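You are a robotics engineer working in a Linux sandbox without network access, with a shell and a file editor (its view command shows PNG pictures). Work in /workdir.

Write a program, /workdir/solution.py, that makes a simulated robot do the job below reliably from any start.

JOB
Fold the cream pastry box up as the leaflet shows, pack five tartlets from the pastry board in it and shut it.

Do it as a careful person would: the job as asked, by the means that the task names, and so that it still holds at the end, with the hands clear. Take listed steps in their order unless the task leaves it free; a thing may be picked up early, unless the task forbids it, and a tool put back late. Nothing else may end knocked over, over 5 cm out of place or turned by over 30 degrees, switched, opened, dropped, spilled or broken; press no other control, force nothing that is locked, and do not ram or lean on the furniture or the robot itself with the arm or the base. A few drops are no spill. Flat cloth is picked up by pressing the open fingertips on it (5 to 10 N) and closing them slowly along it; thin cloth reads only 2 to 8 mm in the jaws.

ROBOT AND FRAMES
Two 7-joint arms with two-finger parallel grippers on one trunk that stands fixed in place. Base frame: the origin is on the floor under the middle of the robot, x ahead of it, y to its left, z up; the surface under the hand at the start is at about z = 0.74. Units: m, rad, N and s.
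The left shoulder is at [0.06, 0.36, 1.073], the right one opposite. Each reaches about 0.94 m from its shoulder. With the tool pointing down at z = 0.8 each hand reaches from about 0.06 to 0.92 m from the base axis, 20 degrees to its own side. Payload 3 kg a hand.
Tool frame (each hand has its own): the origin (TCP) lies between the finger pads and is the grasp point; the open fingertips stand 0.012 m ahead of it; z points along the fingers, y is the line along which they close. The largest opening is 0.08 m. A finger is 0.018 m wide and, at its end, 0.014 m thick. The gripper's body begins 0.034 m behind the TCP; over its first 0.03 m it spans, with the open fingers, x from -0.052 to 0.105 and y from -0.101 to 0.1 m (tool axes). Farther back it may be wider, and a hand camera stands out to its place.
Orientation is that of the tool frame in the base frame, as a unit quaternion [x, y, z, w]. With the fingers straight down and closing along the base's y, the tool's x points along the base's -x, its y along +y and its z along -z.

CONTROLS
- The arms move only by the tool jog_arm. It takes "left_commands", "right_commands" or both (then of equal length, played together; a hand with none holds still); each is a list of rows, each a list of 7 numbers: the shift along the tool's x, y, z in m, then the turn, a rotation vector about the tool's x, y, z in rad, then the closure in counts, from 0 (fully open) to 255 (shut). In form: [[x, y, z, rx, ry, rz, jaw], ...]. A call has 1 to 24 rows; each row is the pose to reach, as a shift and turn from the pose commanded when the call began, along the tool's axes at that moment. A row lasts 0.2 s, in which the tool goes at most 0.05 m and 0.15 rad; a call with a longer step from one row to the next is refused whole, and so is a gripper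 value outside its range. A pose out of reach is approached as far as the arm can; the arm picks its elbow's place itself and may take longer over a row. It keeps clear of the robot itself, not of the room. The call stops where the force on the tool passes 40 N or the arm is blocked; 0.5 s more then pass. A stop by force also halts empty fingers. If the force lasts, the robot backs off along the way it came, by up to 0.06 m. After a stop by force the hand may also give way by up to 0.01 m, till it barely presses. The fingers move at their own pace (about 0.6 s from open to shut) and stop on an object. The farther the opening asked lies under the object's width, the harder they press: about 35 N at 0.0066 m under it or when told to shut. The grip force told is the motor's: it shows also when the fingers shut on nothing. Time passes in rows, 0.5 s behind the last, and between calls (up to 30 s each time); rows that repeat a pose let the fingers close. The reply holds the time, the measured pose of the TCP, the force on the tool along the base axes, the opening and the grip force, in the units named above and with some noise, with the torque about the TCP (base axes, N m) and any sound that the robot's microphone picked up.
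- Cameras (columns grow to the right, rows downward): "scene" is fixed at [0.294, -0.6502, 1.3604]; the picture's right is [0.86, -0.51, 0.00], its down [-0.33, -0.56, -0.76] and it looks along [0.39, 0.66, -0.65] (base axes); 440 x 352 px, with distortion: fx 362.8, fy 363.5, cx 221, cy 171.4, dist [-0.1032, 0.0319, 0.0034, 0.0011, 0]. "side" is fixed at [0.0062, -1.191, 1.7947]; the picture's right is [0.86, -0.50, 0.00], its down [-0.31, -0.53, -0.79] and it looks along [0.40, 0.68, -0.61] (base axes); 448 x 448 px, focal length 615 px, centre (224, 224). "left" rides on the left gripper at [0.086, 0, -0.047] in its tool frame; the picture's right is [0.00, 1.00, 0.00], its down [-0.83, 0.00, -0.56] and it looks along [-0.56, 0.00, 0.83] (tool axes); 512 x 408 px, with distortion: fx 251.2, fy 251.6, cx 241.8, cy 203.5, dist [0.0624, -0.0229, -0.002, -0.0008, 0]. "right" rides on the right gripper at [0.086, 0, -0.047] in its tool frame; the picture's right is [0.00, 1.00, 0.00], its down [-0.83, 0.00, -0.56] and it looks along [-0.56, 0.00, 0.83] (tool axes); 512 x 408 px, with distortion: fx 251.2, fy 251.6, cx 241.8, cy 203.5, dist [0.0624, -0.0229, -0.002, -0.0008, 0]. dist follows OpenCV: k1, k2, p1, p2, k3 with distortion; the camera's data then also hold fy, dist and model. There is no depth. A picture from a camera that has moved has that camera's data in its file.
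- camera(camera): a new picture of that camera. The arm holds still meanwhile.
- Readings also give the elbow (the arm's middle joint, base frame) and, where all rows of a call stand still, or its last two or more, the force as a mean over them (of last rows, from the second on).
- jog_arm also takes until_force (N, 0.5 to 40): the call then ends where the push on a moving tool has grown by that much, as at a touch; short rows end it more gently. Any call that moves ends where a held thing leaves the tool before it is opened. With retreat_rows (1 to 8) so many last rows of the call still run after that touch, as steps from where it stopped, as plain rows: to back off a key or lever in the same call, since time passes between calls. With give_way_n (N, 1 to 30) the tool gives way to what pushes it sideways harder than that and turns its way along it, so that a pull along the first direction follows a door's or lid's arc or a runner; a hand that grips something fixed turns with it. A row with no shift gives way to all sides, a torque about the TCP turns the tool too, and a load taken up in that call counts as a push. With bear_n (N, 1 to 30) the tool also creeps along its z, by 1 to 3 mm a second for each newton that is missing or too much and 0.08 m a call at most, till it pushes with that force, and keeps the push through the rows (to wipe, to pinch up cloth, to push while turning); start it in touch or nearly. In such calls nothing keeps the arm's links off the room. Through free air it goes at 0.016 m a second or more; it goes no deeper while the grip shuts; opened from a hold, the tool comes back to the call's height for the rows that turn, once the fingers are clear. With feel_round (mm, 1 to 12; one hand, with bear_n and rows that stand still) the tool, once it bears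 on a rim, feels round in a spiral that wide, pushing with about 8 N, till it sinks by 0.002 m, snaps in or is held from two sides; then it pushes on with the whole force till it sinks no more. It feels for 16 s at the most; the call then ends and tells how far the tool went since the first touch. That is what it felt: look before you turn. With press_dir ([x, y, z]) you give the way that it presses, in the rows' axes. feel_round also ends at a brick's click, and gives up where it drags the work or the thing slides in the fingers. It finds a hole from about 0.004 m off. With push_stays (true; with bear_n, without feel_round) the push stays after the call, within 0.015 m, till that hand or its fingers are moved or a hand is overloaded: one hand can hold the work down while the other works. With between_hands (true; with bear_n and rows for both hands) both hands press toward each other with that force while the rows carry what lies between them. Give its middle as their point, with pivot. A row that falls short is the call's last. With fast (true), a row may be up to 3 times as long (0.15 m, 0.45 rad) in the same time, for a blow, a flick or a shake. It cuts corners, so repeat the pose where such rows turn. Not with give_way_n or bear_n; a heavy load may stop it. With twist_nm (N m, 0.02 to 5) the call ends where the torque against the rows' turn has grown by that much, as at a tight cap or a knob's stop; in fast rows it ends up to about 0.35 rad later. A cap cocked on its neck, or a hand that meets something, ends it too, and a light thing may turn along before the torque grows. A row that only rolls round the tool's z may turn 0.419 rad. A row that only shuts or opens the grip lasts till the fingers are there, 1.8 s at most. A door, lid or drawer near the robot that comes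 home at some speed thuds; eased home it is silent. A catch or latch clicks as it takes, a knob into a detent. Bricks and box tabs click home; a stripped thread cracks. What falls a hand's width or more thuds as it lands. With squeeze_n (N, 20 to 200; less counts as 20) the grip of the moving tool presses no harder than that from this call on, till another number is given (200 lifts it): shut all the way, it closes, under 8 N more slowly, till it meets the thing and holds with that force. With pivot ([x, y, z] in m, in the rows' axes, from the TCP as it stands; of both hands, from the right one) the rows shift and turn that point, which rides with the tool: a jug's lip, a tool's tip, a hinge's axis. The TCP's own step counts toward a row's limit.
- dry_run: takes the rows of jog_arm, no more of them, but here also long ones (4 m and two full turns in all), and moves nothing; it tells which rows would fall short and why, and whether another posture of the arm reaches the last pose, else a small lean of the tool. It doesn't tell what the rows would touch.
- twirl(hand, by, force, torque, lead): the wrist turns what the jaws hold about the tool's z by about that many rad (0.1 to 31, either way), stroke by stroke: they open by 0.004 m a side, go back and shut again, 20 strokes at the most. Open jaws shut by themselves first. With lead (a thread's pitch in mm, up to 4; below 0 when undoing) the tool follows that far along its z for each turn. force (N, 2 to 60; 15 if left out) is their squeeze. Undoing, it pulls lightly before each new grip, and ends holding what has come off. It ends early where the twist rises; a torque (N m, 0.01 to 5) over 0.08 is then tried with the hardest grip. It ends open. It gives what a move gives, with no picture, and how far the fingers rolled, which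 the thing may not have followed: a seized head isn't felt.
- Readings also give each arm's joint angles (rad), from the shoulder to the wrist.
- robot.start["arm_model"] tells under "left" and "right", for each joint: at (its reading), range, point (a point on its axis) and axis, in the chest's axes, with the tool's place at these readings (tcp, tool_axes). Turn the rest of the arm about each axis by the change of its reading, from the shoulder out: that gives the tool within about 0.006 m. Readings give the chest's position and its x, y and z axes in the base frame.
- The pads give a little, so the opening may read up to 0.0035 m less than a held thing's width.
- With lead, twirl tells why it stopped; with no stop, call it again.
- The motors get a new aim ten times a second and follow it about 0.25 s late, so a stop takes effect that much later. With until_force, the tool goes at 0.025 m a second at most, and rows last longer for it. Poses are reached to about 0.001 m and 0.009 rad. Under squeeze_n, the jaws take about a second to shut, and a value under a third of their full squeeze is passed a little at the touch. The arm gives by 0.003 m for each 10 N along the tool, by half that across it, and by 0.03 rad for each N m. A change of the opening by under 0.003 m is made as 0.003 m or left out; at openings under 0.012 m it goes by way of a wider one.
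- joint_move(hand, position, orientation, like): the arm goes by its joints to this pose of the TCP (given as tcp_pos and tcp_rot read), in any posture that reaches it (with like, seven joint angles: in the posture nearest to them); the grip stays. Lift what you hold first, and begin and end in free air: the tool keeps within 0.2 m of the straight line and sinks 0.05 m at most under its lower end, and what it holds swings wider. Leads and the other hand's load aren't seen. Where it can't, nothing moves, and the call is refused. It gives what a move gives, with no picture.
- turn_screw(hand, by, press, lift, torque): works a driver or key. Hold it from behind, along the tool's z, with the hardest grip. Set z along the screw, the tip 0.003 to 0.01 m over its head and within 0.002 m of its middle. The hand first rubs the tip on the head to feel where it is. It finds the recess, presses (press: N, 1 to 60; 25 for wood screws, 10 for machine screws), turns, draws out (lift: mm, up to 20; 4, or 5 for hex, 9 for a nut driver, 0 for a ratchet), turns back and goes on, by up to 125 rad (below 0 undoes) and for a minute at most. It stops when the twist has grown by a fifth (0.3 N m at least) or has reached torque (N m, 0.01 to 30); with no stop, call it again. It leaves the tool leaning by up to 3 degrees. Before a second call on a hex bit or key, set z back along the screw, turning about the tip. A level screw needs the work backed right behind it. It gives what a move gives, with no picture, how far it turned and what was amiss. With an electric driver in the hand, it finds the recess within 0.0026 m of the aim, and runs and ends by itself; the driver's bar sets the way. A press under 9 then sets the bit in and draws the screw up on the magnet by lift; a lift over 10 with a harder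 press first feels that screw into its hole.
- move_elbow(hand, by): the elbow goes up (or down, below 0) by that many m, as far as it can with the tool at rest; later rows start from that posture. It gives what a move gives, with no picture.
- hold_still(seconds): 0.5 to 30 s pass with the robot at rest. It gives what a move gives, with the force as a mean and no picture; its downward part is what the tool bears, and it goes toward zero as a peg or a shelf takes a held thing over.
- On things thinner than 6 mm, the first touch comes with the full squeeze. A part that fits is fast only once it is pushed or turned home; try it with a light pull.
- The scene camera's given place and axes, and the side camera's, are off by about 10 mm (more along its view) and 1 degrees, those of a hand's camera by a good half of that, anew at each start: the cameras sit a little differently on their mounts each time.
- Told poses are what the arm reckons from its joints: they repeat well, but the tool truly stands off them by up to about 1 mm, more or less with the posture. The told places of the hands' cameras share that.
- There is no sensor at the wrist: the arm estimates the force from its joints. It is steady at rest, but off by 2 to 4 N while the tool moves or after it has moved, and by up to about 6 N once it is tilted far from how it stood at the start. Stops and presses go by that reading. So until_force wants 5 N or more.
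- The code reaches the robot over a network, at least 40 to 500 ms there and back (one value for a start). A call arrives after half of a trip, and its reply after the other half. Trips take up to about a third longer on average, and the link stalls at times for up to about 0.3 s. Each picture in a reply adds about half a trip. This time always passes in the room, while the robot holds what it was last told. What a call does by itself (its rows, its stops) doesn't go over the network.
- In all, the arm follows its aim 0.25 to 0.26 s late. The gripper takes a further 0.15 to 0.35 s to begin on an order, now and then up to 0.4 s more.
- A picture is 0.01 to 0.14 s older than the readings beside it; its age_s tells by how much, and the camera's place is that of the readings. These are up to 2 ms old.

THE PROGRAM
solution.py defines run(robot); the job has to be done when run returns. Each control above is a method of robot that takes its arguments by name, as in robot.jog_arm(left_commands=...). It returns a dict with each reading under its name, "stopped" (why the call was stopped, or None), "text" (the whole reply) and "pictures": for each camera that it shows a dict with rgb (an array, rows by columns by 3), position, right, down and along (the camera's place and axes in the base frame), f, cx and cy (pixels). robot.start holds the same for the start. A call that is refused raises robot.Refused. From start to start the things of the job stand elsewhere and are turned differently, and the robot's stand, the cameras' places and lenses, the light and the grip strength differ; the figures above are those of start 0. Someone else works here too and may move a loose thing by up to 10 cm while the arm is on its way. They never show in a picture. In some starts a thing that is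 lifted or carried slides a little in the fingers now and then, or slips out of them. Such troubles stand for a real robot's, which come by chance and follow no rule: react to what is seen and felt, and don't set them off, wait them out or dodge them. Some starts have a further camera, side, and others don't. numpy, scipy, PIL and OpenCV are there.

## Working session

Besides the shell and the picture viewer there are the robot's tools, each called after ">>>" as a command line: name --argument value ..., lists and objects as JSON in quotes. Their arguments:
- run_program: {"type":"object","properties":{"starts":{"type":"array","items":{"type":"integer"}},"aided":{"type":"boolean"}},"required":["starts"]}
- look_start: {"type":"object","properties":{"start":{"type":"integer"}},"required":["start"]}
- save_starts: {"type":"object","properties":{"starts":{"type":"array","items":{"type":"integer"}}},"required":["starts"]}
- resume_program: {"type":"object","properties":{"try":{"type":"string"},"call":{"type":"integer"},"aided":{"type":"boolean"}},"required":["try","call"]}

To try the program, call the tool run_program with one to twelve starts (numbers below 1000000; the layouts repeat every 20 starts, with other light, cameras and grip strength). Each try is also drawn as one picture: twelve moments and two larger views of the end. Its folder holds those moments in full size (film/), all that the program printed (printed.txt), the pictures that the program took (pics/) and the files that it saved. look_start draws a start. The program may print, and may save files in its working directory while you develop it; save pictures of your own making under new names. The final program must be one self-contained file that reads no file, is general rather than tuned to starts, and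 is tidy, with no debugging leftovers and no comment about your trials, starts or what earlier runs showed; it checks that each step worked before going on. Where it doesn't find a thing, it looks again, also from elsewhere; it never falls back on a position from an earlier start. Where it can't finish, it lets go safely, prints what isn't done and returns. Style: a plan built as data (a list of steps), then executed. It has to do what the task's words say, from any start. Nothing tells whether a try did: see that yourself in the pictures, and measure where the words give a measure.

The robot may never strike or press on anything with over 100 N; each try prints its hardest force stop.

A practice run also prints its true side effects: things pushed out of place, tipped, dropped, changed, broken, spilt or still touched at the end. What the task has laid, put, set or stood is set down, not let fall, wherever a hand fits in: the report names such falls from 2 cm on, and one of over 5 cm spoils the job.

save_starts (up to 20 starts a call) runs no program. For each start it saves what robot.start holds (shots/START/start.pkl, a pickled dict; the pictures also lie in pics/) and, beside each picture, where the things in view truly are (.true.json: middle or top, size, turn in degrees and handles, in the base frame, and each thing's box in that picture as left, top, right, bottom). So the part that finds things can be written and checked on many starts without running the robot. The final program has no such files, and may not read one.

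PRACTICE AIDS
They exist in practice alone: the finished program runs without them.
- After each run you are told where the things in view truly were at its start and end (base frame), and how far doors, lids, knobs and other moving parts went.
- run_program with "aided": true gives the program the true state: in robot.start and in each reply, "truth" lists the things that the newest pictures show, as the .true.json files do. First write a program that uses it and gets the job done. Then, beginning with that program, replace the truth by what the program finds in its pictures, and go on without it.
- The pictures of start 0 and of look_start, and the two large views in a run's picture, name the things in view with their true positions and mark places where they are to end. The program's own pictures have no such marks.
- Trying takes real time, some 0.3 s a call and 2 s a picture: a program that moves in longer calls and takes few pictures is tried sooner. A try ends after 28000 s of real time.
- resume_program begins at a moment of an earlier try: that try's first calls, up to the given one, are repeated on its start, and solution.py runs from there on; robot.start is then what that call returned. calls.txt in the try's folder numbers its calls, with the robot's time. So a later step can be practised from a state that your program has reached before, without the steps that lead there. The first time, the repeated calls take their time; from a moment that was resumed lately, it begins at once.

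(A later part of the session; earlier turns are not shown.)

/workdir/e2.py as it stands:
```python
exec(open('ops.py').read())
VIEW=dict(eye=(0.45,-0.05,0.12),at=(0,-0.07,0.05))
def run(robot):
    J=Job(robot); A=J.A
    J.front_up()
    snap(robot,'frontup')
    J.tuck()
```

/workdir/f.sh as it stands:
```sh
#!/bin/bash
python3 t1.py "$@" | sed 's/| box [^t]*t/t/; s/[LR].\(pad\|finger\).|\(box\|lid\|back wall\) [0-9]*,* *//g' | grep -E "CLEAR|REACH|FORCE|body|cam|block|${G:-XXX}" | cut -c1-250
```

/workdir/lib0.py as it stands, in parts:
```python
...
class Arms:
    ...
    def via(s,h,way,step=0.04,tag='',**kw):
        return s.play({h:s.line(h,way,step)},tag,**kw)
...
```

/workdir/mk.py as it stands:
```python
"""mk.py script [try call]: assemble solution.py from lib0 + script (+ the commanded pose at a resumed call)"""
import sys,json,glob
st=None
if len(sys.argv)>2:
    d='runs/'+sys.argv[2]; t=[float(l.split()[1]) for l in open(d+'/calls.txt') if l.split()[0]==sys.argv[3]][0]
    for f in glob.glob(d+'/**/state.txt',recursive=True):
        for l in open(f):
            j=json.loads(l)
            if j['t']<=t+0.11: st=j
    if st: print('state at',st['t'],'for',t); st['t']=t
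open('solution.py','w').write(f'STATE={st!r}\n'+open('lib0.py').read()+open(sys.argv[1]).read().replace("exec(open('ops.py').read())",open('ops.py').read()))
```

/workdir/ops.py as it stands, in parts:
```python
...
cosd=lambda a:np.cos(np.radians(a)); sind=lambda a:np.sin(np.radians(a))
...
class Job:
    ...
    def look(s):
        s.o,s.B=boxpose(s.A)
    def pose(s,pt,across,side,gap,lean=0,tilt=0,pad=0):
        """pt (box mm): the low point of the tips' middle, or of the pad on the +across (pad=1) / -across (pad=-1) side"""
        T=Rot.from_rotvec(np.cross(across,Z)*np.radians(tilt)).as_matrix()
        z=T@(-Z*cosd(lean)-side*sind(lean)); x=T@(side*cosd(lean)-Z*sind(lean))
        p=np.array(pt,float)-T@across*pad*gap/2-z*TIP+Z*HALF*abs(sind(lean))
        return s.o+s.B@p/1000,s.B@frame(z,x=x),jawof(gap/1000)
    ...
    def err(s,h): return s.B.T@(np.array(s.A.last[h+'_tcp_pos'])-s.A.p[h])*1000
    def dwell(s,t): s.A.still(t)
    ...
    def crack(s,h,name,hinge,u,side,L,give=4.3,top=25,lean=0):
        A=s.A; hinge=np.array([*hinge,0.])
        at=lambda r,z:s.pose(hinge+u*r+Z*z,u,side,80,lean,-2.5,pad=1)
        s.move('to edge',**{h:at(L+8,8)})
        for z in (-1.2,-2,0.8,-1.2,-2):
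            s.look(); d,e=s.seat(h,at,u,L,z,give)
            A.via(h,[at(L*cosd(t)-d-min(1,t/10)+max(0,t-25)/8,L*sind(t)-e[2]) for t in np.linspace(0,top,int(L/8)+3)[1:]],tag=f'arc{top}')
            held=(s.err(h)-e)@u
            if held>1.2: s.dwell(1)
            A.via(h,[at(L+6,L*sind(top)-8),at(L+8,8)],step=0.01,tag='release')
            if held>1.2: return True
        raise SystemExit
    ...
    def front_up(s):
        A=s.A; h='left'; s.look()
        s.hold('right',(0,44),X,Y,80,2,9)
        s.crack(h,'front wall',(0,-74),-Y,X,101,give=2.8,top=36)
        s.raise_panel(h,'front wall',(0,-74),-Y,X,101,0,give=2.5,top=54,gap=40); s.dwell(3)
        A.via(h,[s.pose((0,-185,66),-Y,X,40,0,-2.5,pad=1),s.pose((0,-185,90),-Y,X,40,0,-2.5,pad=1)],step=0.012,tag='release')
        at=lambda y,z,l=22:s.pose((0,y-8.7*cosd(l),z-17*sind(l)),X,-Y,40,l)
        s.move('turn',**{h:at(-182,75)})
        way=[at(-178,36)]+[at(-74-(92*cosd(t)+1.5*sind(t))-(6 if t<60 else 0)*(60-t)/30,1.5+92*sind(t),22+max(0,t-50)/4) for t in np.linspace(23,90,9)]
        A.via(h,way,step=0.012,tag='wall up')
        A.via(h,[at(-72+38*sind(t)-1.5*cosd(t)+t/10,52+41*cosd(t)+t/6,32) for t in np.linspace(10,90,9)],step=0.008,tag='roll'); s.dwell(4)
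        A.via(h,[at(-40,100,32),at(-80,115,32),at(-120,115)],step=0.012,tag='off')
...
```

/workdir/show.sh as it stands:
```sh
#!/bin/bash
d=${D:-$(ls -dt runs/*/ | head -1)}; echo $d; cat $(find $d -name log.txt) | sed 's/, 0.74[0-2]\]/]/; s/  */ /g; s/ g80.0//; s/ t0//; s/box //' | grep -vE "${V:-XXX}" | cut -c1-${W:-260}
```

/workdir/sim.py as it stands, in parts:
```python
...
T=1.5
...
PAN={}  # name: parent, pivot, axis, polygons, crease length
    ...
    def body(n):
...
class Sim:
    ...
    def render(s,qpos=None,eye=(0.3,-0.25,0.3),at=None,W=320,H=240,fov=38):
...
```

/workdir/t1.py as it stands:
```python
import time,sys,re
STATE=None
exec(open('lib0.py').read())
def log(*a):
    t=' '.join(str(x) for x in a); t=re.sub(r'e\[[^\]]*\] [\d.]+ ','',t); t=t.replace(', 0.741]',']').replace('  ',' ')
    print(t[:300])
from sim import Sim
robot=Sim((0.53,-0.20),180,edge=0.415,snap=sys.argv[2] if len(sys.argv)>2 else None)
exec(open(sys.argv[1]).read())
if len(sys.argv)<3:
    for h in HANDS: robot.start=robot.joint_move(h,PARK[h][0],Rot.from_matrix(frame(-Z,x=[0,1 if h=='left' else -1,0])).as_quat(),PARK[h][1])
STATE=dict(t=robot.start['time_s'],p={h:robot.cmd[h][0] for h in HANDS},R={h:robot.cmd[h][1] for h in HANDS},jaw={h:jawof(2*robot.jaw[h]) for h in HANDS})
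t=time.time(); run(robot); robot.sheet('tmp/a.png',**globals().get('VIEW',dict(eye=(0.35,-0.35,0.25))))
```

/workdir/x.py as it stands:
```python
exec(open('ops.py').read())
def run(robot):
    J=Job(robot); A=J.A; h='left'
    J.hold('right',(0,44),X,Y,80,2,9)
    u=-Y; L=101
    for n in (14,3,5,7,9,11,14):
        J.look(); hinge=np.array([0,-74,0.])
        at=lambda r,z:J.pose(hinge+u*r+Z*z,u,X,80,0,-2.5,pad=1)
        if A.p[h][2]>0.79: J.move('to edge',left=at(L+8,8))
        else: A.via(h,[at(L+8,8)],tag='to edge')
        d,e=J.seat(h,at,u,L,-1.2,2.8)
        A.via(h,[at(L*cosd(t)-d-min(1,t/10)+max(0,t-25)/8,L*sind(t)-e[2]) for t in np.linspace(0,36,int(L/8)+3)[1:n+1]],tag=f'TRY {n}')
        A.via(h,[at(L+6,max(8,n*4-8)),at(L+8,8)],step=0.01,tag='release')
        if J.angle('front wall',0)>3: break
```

```bash
cd /workdir
python3 - <<'E'
s=open('ops.py').read()
a=s.index("            A.via(h,[at(L*cosd(t)-d-min(1,t/10)"); b=s.index("            if held>1.2: s.dwell(1)")
s=s[:a]+'''            cuts=np.linspace(0,top,1+round(L*top/900)+0)
            for a,b in zip(cuts,cuts[1:]):
                A.via(h,[at(L*cosd(t)-d-min(1,t/10),L*sind(t)-e[2]) for t in np.linspace(a,b,7)[1:]],tag=f'arc{b:.0f}')
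                held=(s.err(h)-e)@u
                if held<1.2: break
                d+=np.clip(give-held,-1.5,1.5)
'''+s[b:]
s=s.replace("101,give=2.8,top=36)","101,top=36)").replace("if held>1.2: s.dwell(1)","if held>1.2: s.dwell(2)")
open('ops.py','w').write(s)
E
G="arc|roll|wall up" ./f.sh e2.py tmp/ears.pkl | cut -c1-200 | sed 's/ [LR][BF]*[ES]=[0-9-]*//g'; python3 mk.py e2.py 027_start0 75
```

```text
[115.3] arc9 l: F[ 0. 11.4 0.7] g80.9 t0 FW=5 IW=4 WT=4 {L.fingera|table 1, L.pada|inner wall 12}
[117.0] arc18 l: F[0. 8.9 0.8] g80.8 t0 FW=10 IW=8 WT=8 {L.pada|inner wall 11}
[118.7] arc27 l: F[0. 8.4 1.7] g80.7 t0 FW=17 IW=9 WT=10 {L.pada|inner wall 9}
[120.4] arc36 l: F[0. 8.1 3.1] g80.6 t0 FW=24 IW=7 WT=8 CLEAR 7 hand l7 {L.pada|inner wall 9}
[130.3] arc54 l: F[0. 5.4 3. ] g41.0 t0 FW=45 IW=7 WT=8 {L.pada|inner wall 8}
[141.4] wall up l: F[0. 2.7 5. ] g40.0 t0 FW=64 IW=10 WT=37 {L.pada|inner wall 7, L.padb|inner wall 7, L.fingera|inner wall 1, L.fingerb|inner wall 1}
[143.9] roll l: F[0. 1. 6.8] g40.0 t0 FW=89 IW=10 WT=67 {L.fingera|inner wall 3, L.pada|inner wall 4, L.fingerb|inner wall 3, L.padb|inner wall 4}
state at 193.3 for 193.3
```

>>> resume_program --try "027_start0" --call 75 --aided true

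```text
start 0: the program ran to its end; ended at 292 s after 46 calls; force stops 0; side effects: tart box lid is still touched; picture: runs/035_start0/film.png
truly, at the start (base frame, m): cream pastry box middle [0.665, -0.058, 0.741], turned 169.0 degrees; tartlet middle [0.637, 0.191, 0.761], turned -83.0 degrees; cream pastry box inside top [0.665, -0.059, 0.743], turned 169.0 degrees; tartlet middle [0.717, 0.164, 0.761], turned -58.0 degrees; tartlet middle [0.557, 0.217, 0.761], turned -108.0 degrees; tartlet middle [0.702, 0.253, 0.761], turned -8.0 degrees; tartlet middle [0.622, 0.28, 0.761], turned -33.0 degrees; cream pastry box back wall middle [0.646, -0.154, 0.741], turned to -0.0 degrees (shut 90.0, open 0.0); cream pastry box right back ear middle [0.528, -0.131, 0.741], turned to 0.0 degrees (shut 90.0, open 0.0); cream pastry box right lid wing middle [0.52, -0.228, 0.741], turned to 0.0 degrees (shut 90.0, open 0.0); cream pastry box lid middle [0.629, -0.246, 0.741], turned to 0.0 degrees (shut 90.0, open 0.0); cream pastry box right side middle [0.546, -0.035, 0.741], turned to 0.0 degrees (shut 90.0, open 0.0); cream pastry box lid flap middle [0.612, -0.333, 0.741], turned to 0.0 degrees (shut 90.0, open 0.0); cream pastry box left back ear middle [0.765, -0.176, 0.741], turned to 0.0 degrees (shut 90.0, open 0.0); cream pastry box left lid wing middle [0.736, -0.269, 0.741], turned to 0.0 degrees (shut 90.0, open 0.0); cream pastry box left side middle [0.783, -0.081, 0.741], turned to 0.0 degrees (shut 90.0, open 0.0)
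truly, at the end (base frame, m): cream pastry box middle [0.529, -0.203, 0.742], turned -177.0 degrees; cream pastry box inside top [0.529, -0.204, 0.743], turned -177.0 degrees; tartlet middle [0.622, 0.28, 0.761], turned -33.0 degrees; cream pastry box front wall middle [0.524, -0.105, 0.748], turned to 15.6 degrees (shut 90.0, open 0.0); cream pastry box back wall middle [0.533, -0.301, 0.741], turned to -0.0 degrees (shut 90.0, open 0.0); cream pastry box wall top middle [0.523, -0.079, 0.756], turned to 6.6 degrees (shut 90.0, open 0.0); cream pastry box lid middle [0.538, -0.394, 0.741], turned to 0.0 degrees (shut 90.0, open 0.0); cream pastry box left front ear middle [0.599, -0.122, 0.771], turned to 76.1 degrees (shut 90.0, open 0.0); cream pastry box right front ear middle [0.45, -0.126, 0.771], turned to 70.3 degrees (shut 90.0, open 0.0); cream pastry box inner wall middle [0.522, -0.054, 0.766], turned to 0.4 degrees (shut 90.0, open 0.0); cream pastry box left back ear middle [0.608, -0.274, 0.77], turned to 80.4 degrees (shut 90.0, open 0.0); cream pastry box right back ear middle [0.457, -0.279, 0.771], turned to 84.7 degrees (shut 90.0, open 0.0); cream pastry box left side middle [0.63, -0.198, 0.765], turned to 78.2 degrees (shut 90.0, open 0.0); cream pastry box right side middle [0.427, -0.207, 0.765], turned to 76.7 degrees (shut 90.0, open 0.0); cream pastry box left lid wing middle [0.648, -0.392, 0.742], turned to 0.0 degrees (shut 90.0, open 0.0); cream pastry box right lid wing middle [0.428, -0.402, 0.742], turned to 0.1 degrees (shut 90.0, open 0.0)
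truly, parts that move: cream pastry box back wall turns from 90 (shut) to 0 (open) degrees: -0 at the start, -0 to -0 on the way, -0 at the end; cream pastry box right back ear turns from 90 (shut) to 0 (open) degrees: 0 at the start, 0 to 84.7 on the way, 84.7 at the end; cream pastry box right lid wing turns from 90 (shut) to 0 (open) degrees: 0 at the start, 0 to 0.1 on the way, 0.1 at the end; cream pastry box lid turns from 90 (shut) to 0 (open) degrees: 0 at the start, 0 to 0.1 on the way, 0 at the end; cream pastry box right side turns from 90 (shut) to 0 (open) degrees: 0 at the start, 0 to 79 on the way, 76.7 at the end; cream pastry box lid flap turns from 90 (shut) to 0 (open) degrees: 0 at the start, 0 to 0 on the way, 0 at the end; cream pastry box left back ear turns from 90 (shut) to 0 (open) degrees: 0 at the start, 0 to 80.4 on the way, 80.4 at the end; cream pastry box left lid wing turns from 90 (shut) to 0 (open) degrees: 0 at the start, 0 to 0 on the way, 0 at the end
```

```bash
cd /workdir && V="to hold|to edge|regrip|to ear|to push|still|lift|place" ./show.sh | sed 's/ [LR]BE=[0-9-]*//g'
```

```text
runs/035_start0/
state restored
[197.5] hold r: e[ 0.6 -0.6 8.7] 0.5 F[-6.3 -3. 22.4] | [0.528, -0.203] -177.0 LFE=76 LS=78 RFE=68 RS=79
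[201.2] in l: e[1.6 4.9 3. ] 0.9 F[-3.3 13.1 10.3] | [0.528, -0.203] -177.0 LFE=76 LS=78 RFE=68 RS=79
[202.0] in+ l: e[1.7 3.8 3.1] 0.9 F[-1.7 10.1 9.2] | [0.528, -0.203] -177.0 LFE=76 LS=78 RFE=68 RS=79
[203.9] arc9 l: e[ 1.8 4.6 -1.1] 0.6 F[-0.6 11.9 -0.2] | [0.529, -0.203] -177.0 FW=4 IW=3 LFE=76 LS=78 RFE=68 RS=79 WT=4
[205.7] arc18 l: e[ 1.7 3.8 -0.3] 0.5 F[0.8 8.4 1.2] | [0.529, -0.203] -177.0 FW=9 IW=8 LFE=76 LS=78 RFE=68 RS=79 WT=9
[207.5] arc27 l: e[0.5 0.5 0.8] 0.2 F[-0.7 1. 0. ] | [0.529, -0.203] -177.0 FW=1 IW=-1 LFE=76 LS=78 RFE=68 RS=79 WT=-1
[209.8] release l: e[0.4 0.4 0.6] 0.2 F[ 1.9 -0.4 0.1] | [0.529, -0.203] -177.0 FW=1 IW=-1 LFE=76 LS=78 RFE=68 RS=79 WT=-1
[212.0] in l: e[1.3 4.5 3.6] 0.9 F[-4.6 13.3 10.1] | [0.529, -0.203] -177.0 LFE=76 LS=78 RFE=68 RS=79
[213.8] arc9 l: e[ 1.5 5.2 -0.8] 0.7 F[-0.2 12.4 0.4] | [0.529, -0.203] -177.0 FW=4 IW=4 LFE=76 LS=78 RFE=68 RS=79 WT=5
[215.7] arc18 l: e[1.5 3.9 0.3] 0.6 F[1. 9.4 4.7] | [0.529, -0.203] -177.0 FW=9 IW=9 LFE=76 LS=78 RFE=68 RS=79 WT=10
[217.5] arc27 l: e[ 1.5 3.7 -0. ] 0.6 F[1. 8.6 2.2] | [0.529, -0.203] -177.0 FW=14 IW=13 LFE=76 LS=78 RFE=68 RS=79 WT=14
[219.3] arc36 l: e[0.5 0.1 0.3] 0.2 F[-0.6 0.6 -0.1] | [0.529, -0.203] -177.0 FW=1 LFE=76 LS=78 RFE=68 RS=79
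[221.9] release l: e[ 0.3 -0.1 0.5] 0.2 F[-0.4 -1.5 0. ] | [0.529, -0.203] -177.0 FW=1 LFE=76 LS=78 RFE=68 RS=79
[224.2] in l: e[1.1 4.5 1. ] 0.6 F[-3.4 11.6 3.7] | [0.529, -0.203] -177.0 FW=1 LFE=76 LS=78 RFE=68 RS=79
[226.0] arc9 l: e[ 1.6 4.7 -0.7] 0.6 F[-0.8 12. 2.4] | [0.529, -0.204] -177.0 FW=4 IW=5 LFE=76 LS=78 RFE=68 RS=79 WT=5
[227.8] arc18 l: e[ 1.5 3.5 -0.3] 0.5 F[0.9 9.8 0.8] | [0.529, -0.204] -177.0 FW=9 IW=9 LFE=76 LS=78 RFE=68 RS=79 WT=10
[229.7] arc27 l: e[ 1.4 3.1 -0. ] 0.5 F[1.6 7. 2.6] | [0.529, -0.204] -177.0 FW=16 IW=12 LFE=76 LS=78 RFE=68 RS=79 WT=14
[231.5] arc36 l: e[1.4 2.2 0.6] 0.5 F[-1.1 8.6 1.3] | [0.529, -0.204] -177.0 FW=22 IW=14 LFE=76 LS=78 RFE=68 RS=79 WT=19
[236.5] release l: e[ 1. 0.1 -0.2] 0.1 F[-1.5 2.4 1.5] | [0.53, -0.204] -177.0 FW=6 LFE=76 LS=78 RFE=68 RS=79 WT=5
[239.9] in l: e[1. 3.1 0.6] 0.4 F[-4.5 7.8 3.4] g40.9 | [0.53, -0.204] -177.0 LFE=76 LS=78 RFE=68 RS=79 WT=5
[240.8] in+ l: e[1.2 1.9 0.4] 0.4 F[-3.5 6. 3.7] g40.9 | [0.53, -0.204] -177.0 LFE=76 LS=78 RFE=68 RS=79 WT=5
[244.2] arc54 l: e[1.3 1.4 1. ] 0.3 F[-1.5 5.3 3.6] g40.6 | [0.53, -0.204] -177.0 FW=38 IW=12 LFE=76 LS=78 RFE=70 RS=77 WT=19
[250.1] release l: e[ 0.6 0.6 -0.2] 0.1 F[ 0.9 -0.7 -1.1] g40.0 | [0.53, -0.203] -177.0 FW=16 LFE=76 LS=78 RFE=70 RS=77 WT=7
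[253.5] turn l: e[0.5 0.1 0.4] 0.2 F[ 0.1 -0.5 2. ] g40.0 | [0.53, -0.203] -177.0 FW=16 LFE=76 LS=78 RFE=70 RS=77 WT=7
[258.3] wall up l: e[ 0.7 -0.1 0.2] 0.2 F[ 0. -0.2 0.2] g40.0 | [0.53, -0.203] -177.0 FW=16 LFE=76 LS=78 RFE=70 RS=77 WT=7
[260.9] roll l: e[ 0.9 -0.5 0.5] 0.2 F[-0.1 -0.3 1.1] g40.0 | [0.53, -0.203] -177.0 FW=16 LFE=76 LS=78 RFE=70 RS=77 WT=7
[268.8] off l: e[0.8 0.6 0.1] 0.3 F[ 0.2 -1.1 0.8] g40.0 | [0.53, -0.203] -177.0 FW=16 LFE=76 LS=78 RFE=70 RS=77 WT=7
[272.0] r: e[-0.3 0.4 0.7] 0.5 F[0.1 0.9 0.9] | [0.529, -0.203] -177.0 FW=16 LFE=76 LS=78 RFE=70 WT=7
[275.2] hold r: e[ 0.5 -0.1 6.9] 0.3 F[-3.8 -1.1 17.5] | [0.529, -0.203] -177.0 FW=16 LFE=76 RFE=70 WT=7
[278.5] to tuck l: e[-0.2 0. 0.5] 0.1 F[ 0.8 -0.5 0.8] g9.9 | [0.529, -0.203] -177.0 FW=16 LFE=76 RFE=70 WT=7
[282.1] over l: e[0.3 0.7 0. ] 0.2 F[0.7 0.7 0.3] g49.9 | [0.529, -0.203] -177.0 FW=16 LFE=76 LS=78 RFE=70 RS=77 WT=7
[283.8] tuck(-40, 42, -86) l: e[ 0.7 -0.2 0.9] 0.2 F[-1.1 0.9 -0.1] g46.1 | [0.529, -0.203] -177.0 FW=16 LFE=76 LS=78 RFE=70 RS=77 WT=7
[285.2] tuck(-42, 32, -80) l: e[1.1 0.1 0.8] 0.2 F[0.4 1. 1. ] g38.0 | [0.529, -0.203] -177.0 FW=16 LFE=76 LS=78 RFE=70 RS=77 WT=7
[286.6] tuck(-47, 22, -77) l: e[0.2 0.3 0.2] 0.2 F[-0.6 0.1 0.5] g29.9 | [0.529, -0.203] -177.0 FW=16 LFE=76 LS=78 RFE=70 RS=77 WT=7
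[288.0] tuck(-54, 14, -76) l: e[0.9 0.1 0.6] 0.2 F[-1.1 0.7 2.6] g22.0 | [0.529, -0.203] -177.0 FW=16 LFE=76 LS=78 RFE=70 RS=77 WT=7
[289.6] tuck(-60, 12, -76) l: e[ 0.8 -0.3 0.5] 0.2 F[ 0.3 -1.3 1.4] g15.9 | [0.529, -0.203] -177.0 FW=16 LFE=76 LS=78 RFE=70 RS=77 WT=7
[290.6] tuck(-64, 12, -75.5) l: e[1.6 0.4 0.7] 0.3 F[ 0.1 -0.6 0.5] g11.9 | [0.529, -0.203] -177.0 FW=16 LFE=76 LS=78 RFE=70 RS=77 WT=7
[292.2] tuck(-66, 12, -75) l: e[ 0.6 -0.1 0.5] 0.4 F[-1.5 -0.8 0. ] g8.4 | [0.529, -0.203] -177.0 FW=16 LFE=76 LS=78 RFE=70 RS=77 WT=7
```

```bash
cd /workdir
grep " 250.1 " runs/035_start0/calls.txt
python3 - <<'E'
s=open('ops.py').read()
s=s.replace('''        at=lambda y,z,l=22:s.pose((0,y-8.7''','''    def wall_up(s):
        A=s.A; h='left'; s.look()
        at=lambda y,z,l=22:s.pose((0,y-8.7''')
s=s.replace("way=[at(-178,36)]+","way=[at(-182,18),at(-160,18)]+").replace("np.linspace(23,90,9)]","np.linspace(18,90,9)]").replace("at(-74-(92*cosd(t)+1.5*sind(t))-(6 if t<60 else 0)*(60-t)/30,1.5+92*sind(t),22+max(0,t-50)/4)","at(-74-(r(t)*cosd(t)+1.5*sind(t)),1.5+r(t)*sind(t),22+max(0,t-50)/4)")
s=s.replace("        way=[at(-182,18)","        r=lambda t:80+10*max(0,t-60)/30\n        way=[at(-182,18)")
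open('ops.py','w').write(s)
s=open('e2.py').read().replace("J.front_up()","J.front_up(); J.wall_up()"); open('e2.py','w').write(s)
open('x.py','w').write(s.replace("J.front_up(); ",""))
E
G="roll|wall up|off|over|tuck" ./f.sh e2.py tmp/ears.pkl | cut -c1-200 | sed 's/ [LR]BE=[0-9-]*//g' | head -5; python3 mk.py x.py 035_start0 $(grep " 250.1 " runs/035_start0/calls.txt | cut -d' ' -f1)
```

```text
103 250.1 s jog_arm
[120.4] arc36 l: F[0. 8.1 3.1] g80.6 t0 FW=24 IW=7 LFE=77 LS=79 RFE=79 RS=79 WT=8 CLEAR 7 hand l7 {L.pada|inner wall 9}
[142.0] wall up l: F[ 0.  2.5 -2.5] g40.0 t1 BW=1 FW=80 IW=4 LFE=87 LS=76 RFE=87 RS=77 WT=5 {L.fingera|inner wall 2, L.fingerb|inner wall 1, L.pada|inner wall 2, L.padb|inner wall 1}
[142.7] wall up l: F[ 0.  2.6 -2. ] g40.0 t0 FW=85 IW=5 LFE=89 LS=77 RFE=89 RS=77 WT=6 {L.pada|inner wall 1, L.padb|inner wall 1}
[145.2] roll l: F[0. 6.4 8.3] g40.0 t0 FW=92 IW=13 LFE=108 LS=81 RFE=108 RS=81 WT=59 {L.pada|inner wall 7, L.padb|inner wall 6, L.fingera|inner wall 4, L.fingerb|inner wall 4}
[149.1] off l: F[-0. -0. -0.] g40.0 t0 FW=52 IW=1 LFE=79 LS=78 RFE=79 RS=79 WT=32 {L.pada|inner wall 3, L.padb|inner wall 3, L.fingera|inner wall 2, L.fingerb|inner wall 2}
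state at 250.1 for 250.1
```

>>> resume_program --try "035_start0" --call 103 --aided true

```text
start 0: the program ran to its end; ended at 286 s after 14 calls; force stops 1, the hardest at 44 N; side effects: tart box inner is still touched; tart box lid is still touched; picture: runs/036_start0/film.png
truly, at the start (base frame, m): cream pastry box middle [0.665, -0.058, 0.741], turned 169.0 degrees; tartlet middle [0.637, 0.191, 0.761], turned -83.0 degrees; cream pastry box inside top [0.665, -0.059, 0.743], turned 169.0 degrees; tartlet middle [0.717, 0.164, 0.761], turned -58.0 degrees; tartlet middle [0.557, 0.217, 0.761], turned -108.0 degrees; tartlet middle [0.702, 0.253, 0.761], turned -8.0 degrees; tartlet middle [0.622, 0.28, 0.761], turned -33.0 degrees; cream pastry box back wall middle [0.646, -0.154, 0.741], turned to -0.0 degrees (shut 90.0, open 0.0); cream pastry box right back ear middle [0.528, -0.131, 0.741], turned to 0.0 degrees (shut 90.0, open 0.0); cream pastry box right lid wing middle [0.52, -0.228, 0.741], turned to 0.0 degrees (shut 90.0, open 0.0); cream pastry box lid middle [0.629, -0.246, 0.741], turned to 0.0 degrees (shut 90.0, open 0.0); cream pastry box right side middle [0.546, -0.035, 0.741], turned to 0.0 degrees (shut 90.0, open 0.0); cream pastry box lid flap middle [0.612, -0.333, 0.741], turned to 0.0 degrees (shut 90.0, open 0.0); cream pastry box left back ear middle [0.765, -0.176, 0.741], turned to 0.0 degrees (shut 90.0, open 0.0); cream pastry box left lid wing middle [0.736, -0.269, 0.741], turned to 0.0 degrees (shut 90.0, open 0.0); cream pastry box left side middle [0.783, -0.081, 0.741], turned to 0.0 degrees (shut 90.0, open 0.0)
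truly, at the end (base frame, m): cream pastry box middle [0.535, -0.215, 0.741], turned -178.0 degrees; cream pastry box inside top [0.535, -0.217, 0.743], turned -178.0 degrees; tartlet middle [0.622, 0.28, 0.761], turned -33.0 degrees; cream pastry box wall top middle [0.533, -0.147, 0.791], turned to 55.3 degrees (shut 90.0, open 0.0); cream pastry box back wall middle [0.538, -0.313, 0.741], turned to -0.0 degrees (shut 90.0, open 0.0); cream pastry box inner wall middle [0.534, -0.173, 0.798], turned to 17.8 degrees (shut 90.0, open 0.0); cream pastry box front wall middle [0.533, -0.142, 0.766], turned to 93.9 degrees (shut 90.0, open 0.0); cream pastry box lid middle [0.541, -0.406, 0.741], turned to 0.0 degrees (shut 90.0, open 0.0); cream pastry box left front ear middle [0.608, -0.154, 0.77], turned to 114.0 degrees (shut 90.0, open 0.0); cream pastry box right back ear middle [0.463, -0.29, 0.77], turned to 84.5 degrees (shut 90.0, open 0.0); cream pastry box right front ear middle [0.459, -0.159, 0.77], turned to 115.3 degrees (shut 90.0, open 0.0); cream pastry box left back ear middle [0.612, -0.288, 0.77], turned to 80.3 degrees (shut 90.0, open 0.0); cream pastry box right lid wing middle [0.431, -0.412, 0.742], turned to 0.3 degrees (shut 90.0, open 0.0); cream pastry box left side middle [0.636, -0.212, 0.765], turned to 79.5 degrees (shut 90.0, open 0.0); cream pastry box left lid wing middle [0.652, -0.406, 0.742], turned to 0.4 degrees (shut 90.0, open 0.0); cream pastry box right side middle [0.434, -0.218, 0.765], turned to 79.0 degrees (shut 90.0, open 0.0)
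truly, parts that move: cream pastry box back wall turns from 90 (shut) to 0 (open) degrees: -0 at the start, -0 to -0 on the way, -0 at the end; cream pastry box right back ear turns from 90 (shut) to 0 (open) degrees: 0 at the start, 0 to 84.7 on the way, 84.5 at the end; cream pastry box right lid wing turns from 90 (shut) to 0 (open) degrees: 0 at the start, 0 to 0.3 on the way, 0.3 at the end; cream pastry box lid turns from 90 (shut) to 0 (open) degrees: 0 at the start, 0 to 0.1 on the way, 0 at the end; cream pastry box right side turns from 90 (shut) to 0 (open) degrees: 0 at the start, 0 to 79 on the way, 79 at the end; cream pastry box lid flap turns from 90 (shut) to 0 (open) degrees: 0 at the start, 0 to 0 on the way, 0 at the end; cream pastry box left back ear turns from 90 (shut) to 0 (open) degrees: 0 at the start, 0 to 80.4 on the way, 80.3 at the end; cream pastry box left lid wing turns from 90 (shut) to 0 (open) degrees: 0 at the start, 0 to 0.4 on the way, 0.4 at the end
```

```bash
cd /workdir && V="to hold|to edge|regrip|to ear|to push|lift|place" ./show.sh | sed 's/ [LR]BE=[0-9-]*//g'
```

```text
runs/036_start0/
state restored
[253.5] turn l: e[ 0.1 -0.6 0.2] 0.2 F[-0.1 -0.4 2. ] g40.0 | [0.53, -0.203] -177.0 FW=16 LFE=76 LS=78 RFE=70 RS=77 WT=7
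[258.9] wall up l: e[1. 0.4 0.6] 0.2 F[-1.6 1.2 1.8] g40.0 | [0.53, -0.203] -178.0 FW=76 IW=6 LFE=85 LS=75 RFE=85 RS=74 WT=15
[259.8] wall up l: e[1.5 1.1 0.2] 0.1 F[-0.1 0.4 -0.1] g40.0 | [0.53, -0.203] -178.0 FW=81 IW=6 LFE=87 LS=75 RFE=87 RS=74 WT=13
[262.4] roll l: e[0.9 0.5 4.5] 0.1 F[-3.3 6.5 9.4] g40.0 | [0.53, -0.203] -178.0 FW=98 IW=13 LFE=122 LS=74 RFE=123 RS=73 WT=50
[267.0] still L [-2.87, 6.09, 8.79] R [-1.16, -4.67, 21.02] [0.53, -0.203] -178.0 FW=98 IW=12 LFE=123 LS=74 RFE=124 RS=74 WT=51
[270.1] off l: e[ 0.1 -0.2 0.9] 0.2 F[-1.6 0. 0.6] g40.0 | [0.53, -0.203] -177.0 FW=54 IW=1 LFE=76 LS=74 RFE=79 RS=74 WT=27
[273.1] r: e[-0.6 0.5 1. ] 0.5 F[-1.1 0.5 1.1] | [0.53, -0.203] -177.0 FW=54 IW=1 LFE=76 RFE=79 RS=74 WT=27
[276.4] hold r: e[0.2 0. 7. ] 0.3 F[-4.2 0.2 17.2] | [0.53, -0.203] -177.0 FW=54 IW=1 LFE=76 RFE=79 WT=27
[279.6] to tuck l: e[0.5 0.3 0.6] 0.3 F[-0.8 1.4 0.8] g9.9 | [0.53, -0.203] -177.0 FW=54 IW=1 LFE=76 RFE=79 WT=27
[283.3] over l: e[2.7 4.7 6.5] 0.7 F[-4.9 18.8 15.6] g48.1 | [0.532, -0.205] -178.0 FW=96 IW=16 LFE=117 LS=77 RFE=120 WT=51
[284.9] tuck(-40, 42, -86) l: e[ 4.4 3. 14.8] 1.9 F[-5.4 19.6 29.6] g43.2 | [0.533, -0.208] -178.0 FW=96 IW=21 LFE=119 LS=78 RFE=123 WT=52
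[285.9] tuck(-42, 32, -80) l: e[ 6.1 4.3 27.1] 2.2 F[0.3 3.6 3.5] g52.2 | [0.535, -0.215] -178.0 FW=94 IW=18 LFE=114 LS=80 RFE=115 WT=55 stopped in row 2 (left hand): the force on the tool passed its limit at 44 N (the readings are from after the
```

```bash
cd /workdir && ls runs/036_start0/film; python3 -c "
from PIL import Image
im=Image.open('runs/036_start0/film.png'); print(im.size)
import glob
print([Image.open(f).size for f in sorted(glob.glob('runs/036_start0/film/*'))][:14])"
```

```text
00_190s.png
01_201s.png
02_201s.png
03_212s.png
04_224s.png
05_237s.png
06_237s.png
07_250s.png
08_267s.png
09_283s.png
10_283s.png
11_286s.png
(1280, 1000)
[(640, 400), (640, 400), (640, 400), (640, 400), (640, 400), (640, 400), (640, 400), (640, 400), (640, 400), (640, 400), (640, 400), (640, 400)]
```

View /workdir/runs/036_start0/film.png

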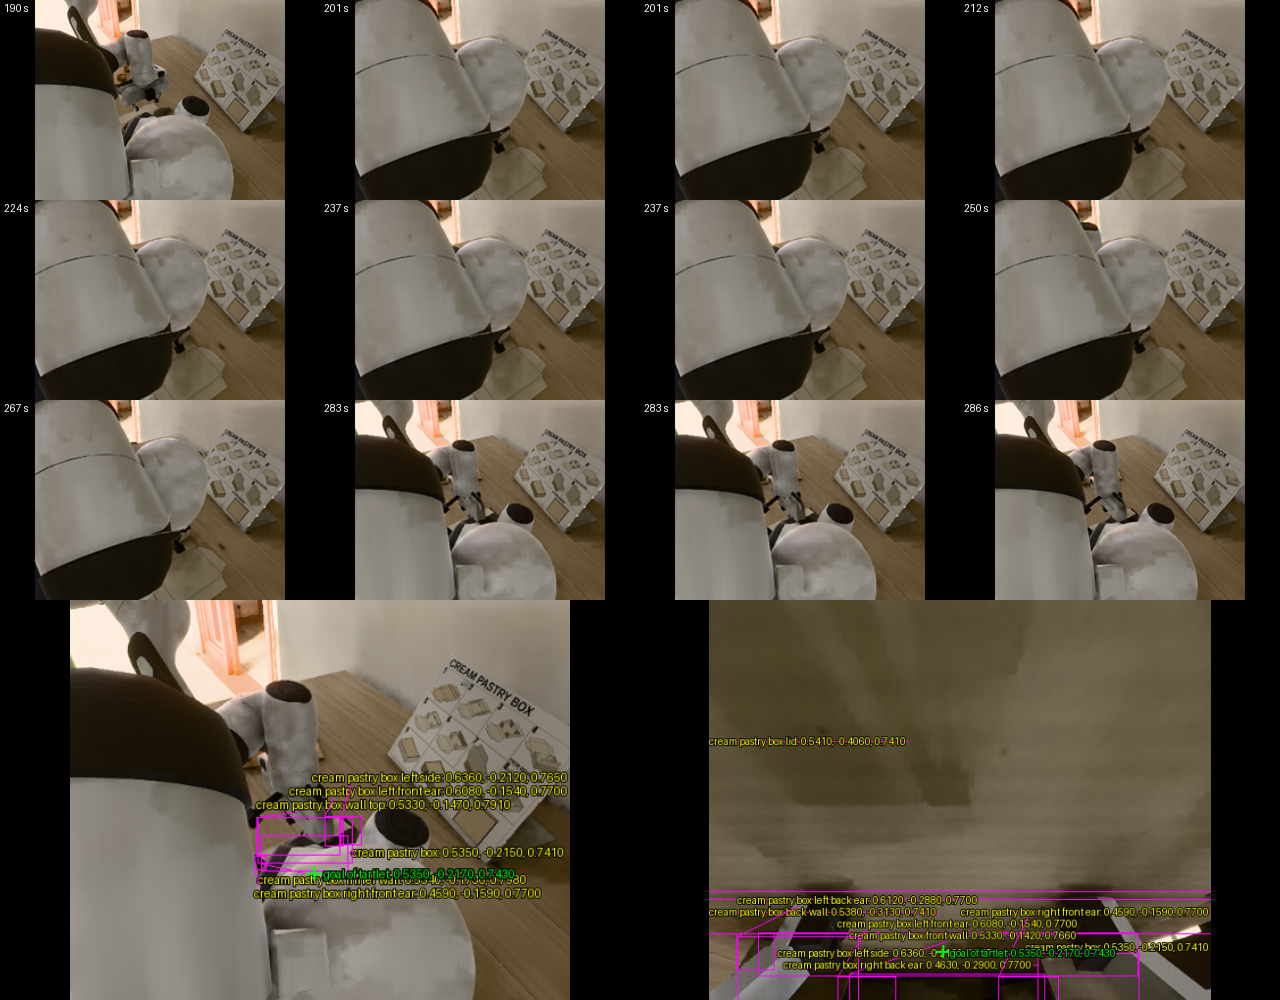

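```bash
cd /workdir && cat > cfg.py <<'E'
"""cfg.py 'FW=94 WT=55 ...' : set angles in my model, list near pairs, draw"""
import sys,numpy as np,mujoco,cv2,itertools
from sim import Sim,PAN
s=Sim((0.53,-0.2),180); m,d=s.m,s.d
sh=lambda n:''.join(w[0] for w in n.split()).upper() if ' ' in n else n
ims=[]
for arg in sys.argv[1:]:
    v=dict((k,float(x)) for k,x in (t.split('=') for t in arg.split()))
    for n,a in zip(s.names,s.qa): d.qpos[a]=np.radians(v.get(sh(n),v.get(sh(n)[1:],0)))
    mujoco.mj_forward(m,d); out=[]
    G=[g for g in range(m.ngeom) if m.geom(g).name.split('.')[0] in PAN]
    for a,b in itertools.combinations(G,2):
        na,nb=(m.geom(g).name.split('.')[0] for g in(a,b))
        if na==nb or PAN[na][0]==nb or PAN[nb][0]==na or 'left' in na+nb: continue
        ft=np.zeros(6); di=mujoco.mj_geomDistance(m,d,a,b,0.01,ft)
        if di<0.0015:
            B=d.body('box').xmat.reshape(3,3); out.append(f"{sh(na)}|{sh(nb)} {di*1000:.1f} at {np.round(B.T@(ft[:3]-d.body('box').xpos)*1000+[0,0,1.5])}")
    print(arg,'\n  ','; '.join(out))
    ims.append(np.hstack([s.render(eye=e,at=(0.03,-0.05,0.04),W=400,H=300) for e in((0.3,0,0.02),(0.0,0.25,0.12),(0.12,0.05,0.25))]))
cv2.imwrite('tmp/a.png',np.vstack(ims)[...,::-1])
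E
python3 cfg.py "FW=98 IW=12 FE=123 S=74 WT=51 BE=80" "FW=96 IW=21 FE=121 S=78 WT=52 BE=80" "FW=93.9 IW=17.8 FE=114.5 S=79.2 WT=55.3 BE=80" "FW=81 IW=6 FE=87 S=74.5 WT=13 BE=80"
```

```text
FW=98 IW=12 FE=123 S=74 WT=51 BE=80 
   box|RFE 0.0 at [ 82. -63.  16.]; RS|FW -0.0 at [ 98. -71.  12.]; RFE|FW -0.8 at [ 98. -72.   8.]; RFE|WT -0.3 at [ 94. -62.  51.]; RFE|IW -0.9 at [ 75. -50.  56.]
FW=96 IW=21 FE=121 S=78 WT=52 BE=80 
   box|RFE 0.0 at [ 78. -62.  20.]; RS|FW -0.0 at [ 98. -71.  16.]; RFE|FW -0.8 at [ 98. -72.  11.]; RFE|WT 0.2 at [ 94. -65.  50.]; RFE|IW -0.7 at [ 71. -51.  54.]
FW=93.9 IW=17.8 FE=114.5 S=79.2 WT=55.3 BE=80 
   RS|FW 0.4 at [ 98. -71.  18.]; RFE|FW -0.6 at [ 98. -72.  12.]; RFE|WT 0.2 at [ 94. -67.  49.]; RFE|IW -0.7 at [ 68. -55.  54.]
FW=81 IW=6 FE=87 S=74.5 WT=13 BE=80 
   RFE|FW -0.2 at [ 41. -76.  20.]
```

View /workdir/tmp/a.png

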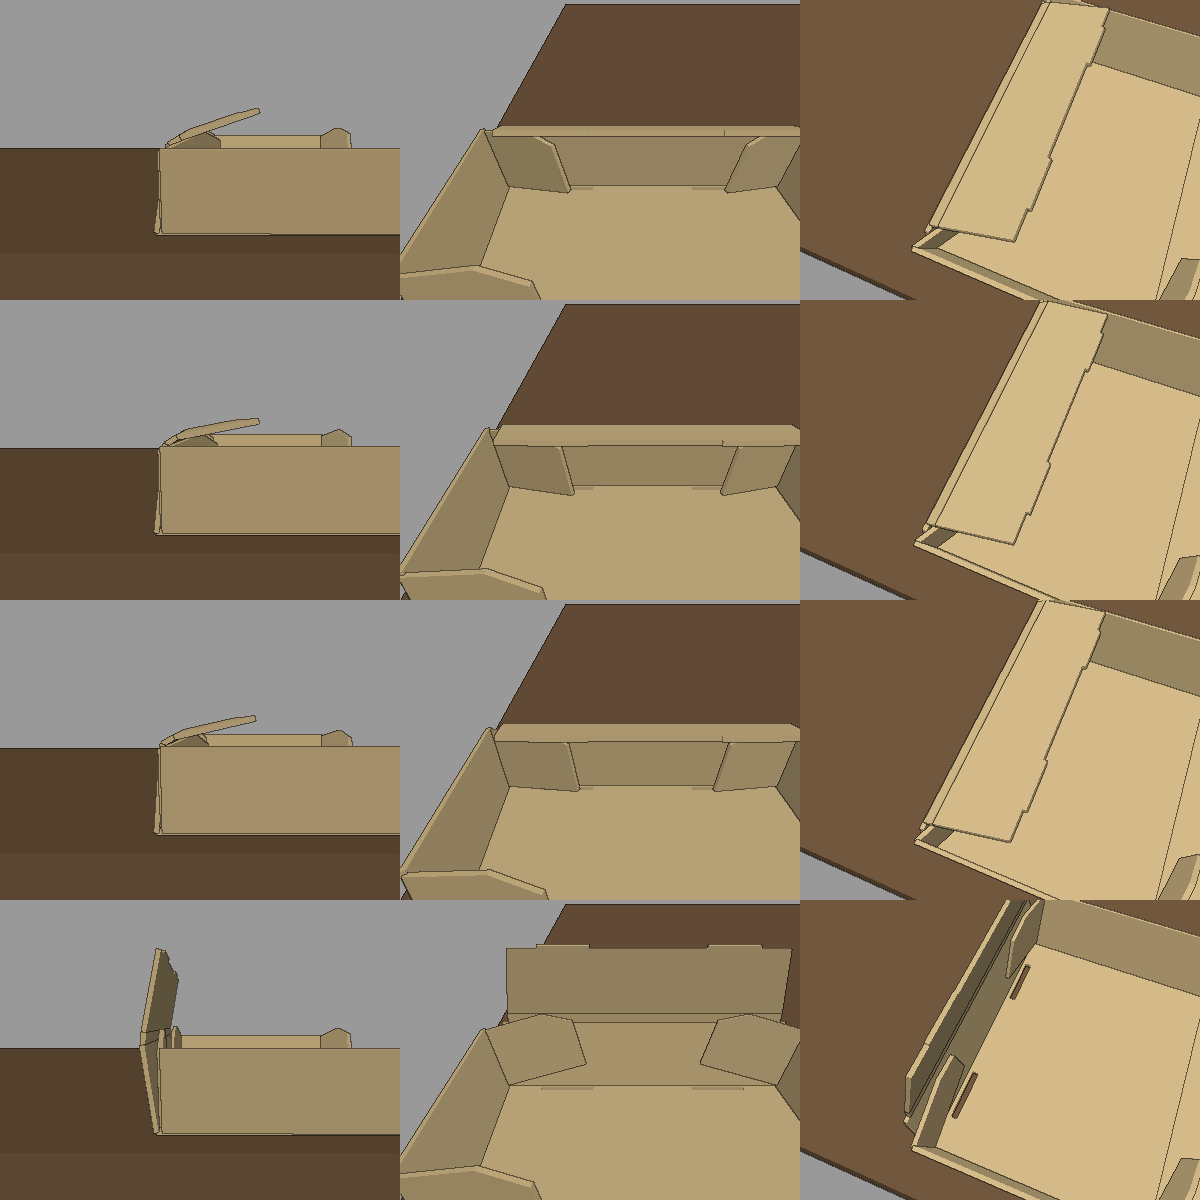

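```bash
cd /workdir; for r in 022 023; do D=runs/${r}_start0/ V="to hold|to edge|regrip|to ear|to push|lift|place| in| arc|release|hold" ./show.sh | tail -22 | cut -c1-200; done
```

```text
runs/022_start0/
state restored
[58.0] push145 r: e[-3.4 0.6 1.8] 0.5 F[-8.3 2.2 6.3] | [0.617, -0.205] -178.0 RBE=-8 RFE=-8 RS=139
[59.2] push155 r: e[-3.9 0.6 3.6] 1.0 F[-12.5 2.5 11. ] | [0.617, -0.205] -178.0 RBE=-25 RFE=-25 RS=146
[60.5] push165 r: e[-3.3 1. 4.9] 1.2 F[-10.5 2.8 13.4] | [0.617, -0.205] -178.0 RBE=-55 RFE=-55 RS=155
[61.7] push175 r: e[-3. 0.7 7.9] 1.2 F[-10. 0.8 21.4] | [0.617, -0.205] -178.0 RBE=-78 RFE=-78 RS=161
[62.8] push182 r: e[-2.9 0.6 11.7] 1.9 F[-11. 0. 29.9] | [0.617, -0.205] -178.0 RBE=-79 RFE=-79 RS=162
[65.6] off r: e[-0.2 -0.5 0.2] 0.4 F[0.8 0.5 2.6] | [0.617, -0.205] -178.0 RBE=-40 RFE=-40 RS=90
runs/023_start0/
state restored
[58.2] on r: e[-0.8 0.4 0.8] 0.2 F[-3.8 2.7 1.7] | [0.617, -0.205] -178.0 RS=134
[60.8] still L [5.74, 3.18, 20.61] R [-3.71, 2.97, 1.56] [0.617, -0.205] -178.0 RS=134
[62.9] off after 2 r: e[-0.4 -0. 0.2] 0.4 F[-0.7 2.2 0.4] | [0.617, -0.205] -178.0 RS=75
[64.7] on r: e[-1. 0.3 0.8] 0.2 F[-3.3 2.1 0.8] | [0.617, -0.205] -178.0 RS=134
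[70.3] still L [5.37, 3.15, 20.72] R [-2.32, 1.91, 1.23] [0.617, -0.205] -178.0 RS=133
[72.4] off after 5 r: e[-0.1 -0.1 0.3] 0.4 F[1.2 3.2 1.6] | [0.617, -0.205] -178.0 RS=79
[74.2] on r: e[-0.8 0.3 1. ] 0.1 F[-1.6 1. 1.1] | [0.616, -0.205] -178.0 RS=134
[94.8] still L [4.73, 2.91, 20.85] R [-1.36, 1.18, 1.42] [0.616, -0.205] -178.0 RS=134
[96.8] off after 20 r: e[-0.1 0.1 0.3] 0.4 F[-0.2 2.6 1.5] | [0.616, -0.205] -178.0 RS=79
[98.7] on r: e[-0.4 -0. 1.2] 0.1 F[-3.5 1.6 3.1] | [0.616, -0.205] -178.0 RS=134
[129.3] still L [4.09, 2.79, 21.0] R [-2.89, 1.3, 4.0] [0.616, -0.205] -178.0 RS=134
[131.3] off after 30 r: e[ 0.1 -0.2 0.5] 0.4 F[-0.1 2. 0. ] | [0.616, -0.205] -178.0 RS=80
[152.0] still L [2.24, 3.6, 21.53] R [-0.39, 1.88, -0.13] [0.616, -0.205] -178.0 RS=80
[152.8] later r: e[-0.5 -0.1 0.6] 0.4 F[-0.7 1.8 -0.8] | [0.616, -0.205] -178.0 RS=80
```

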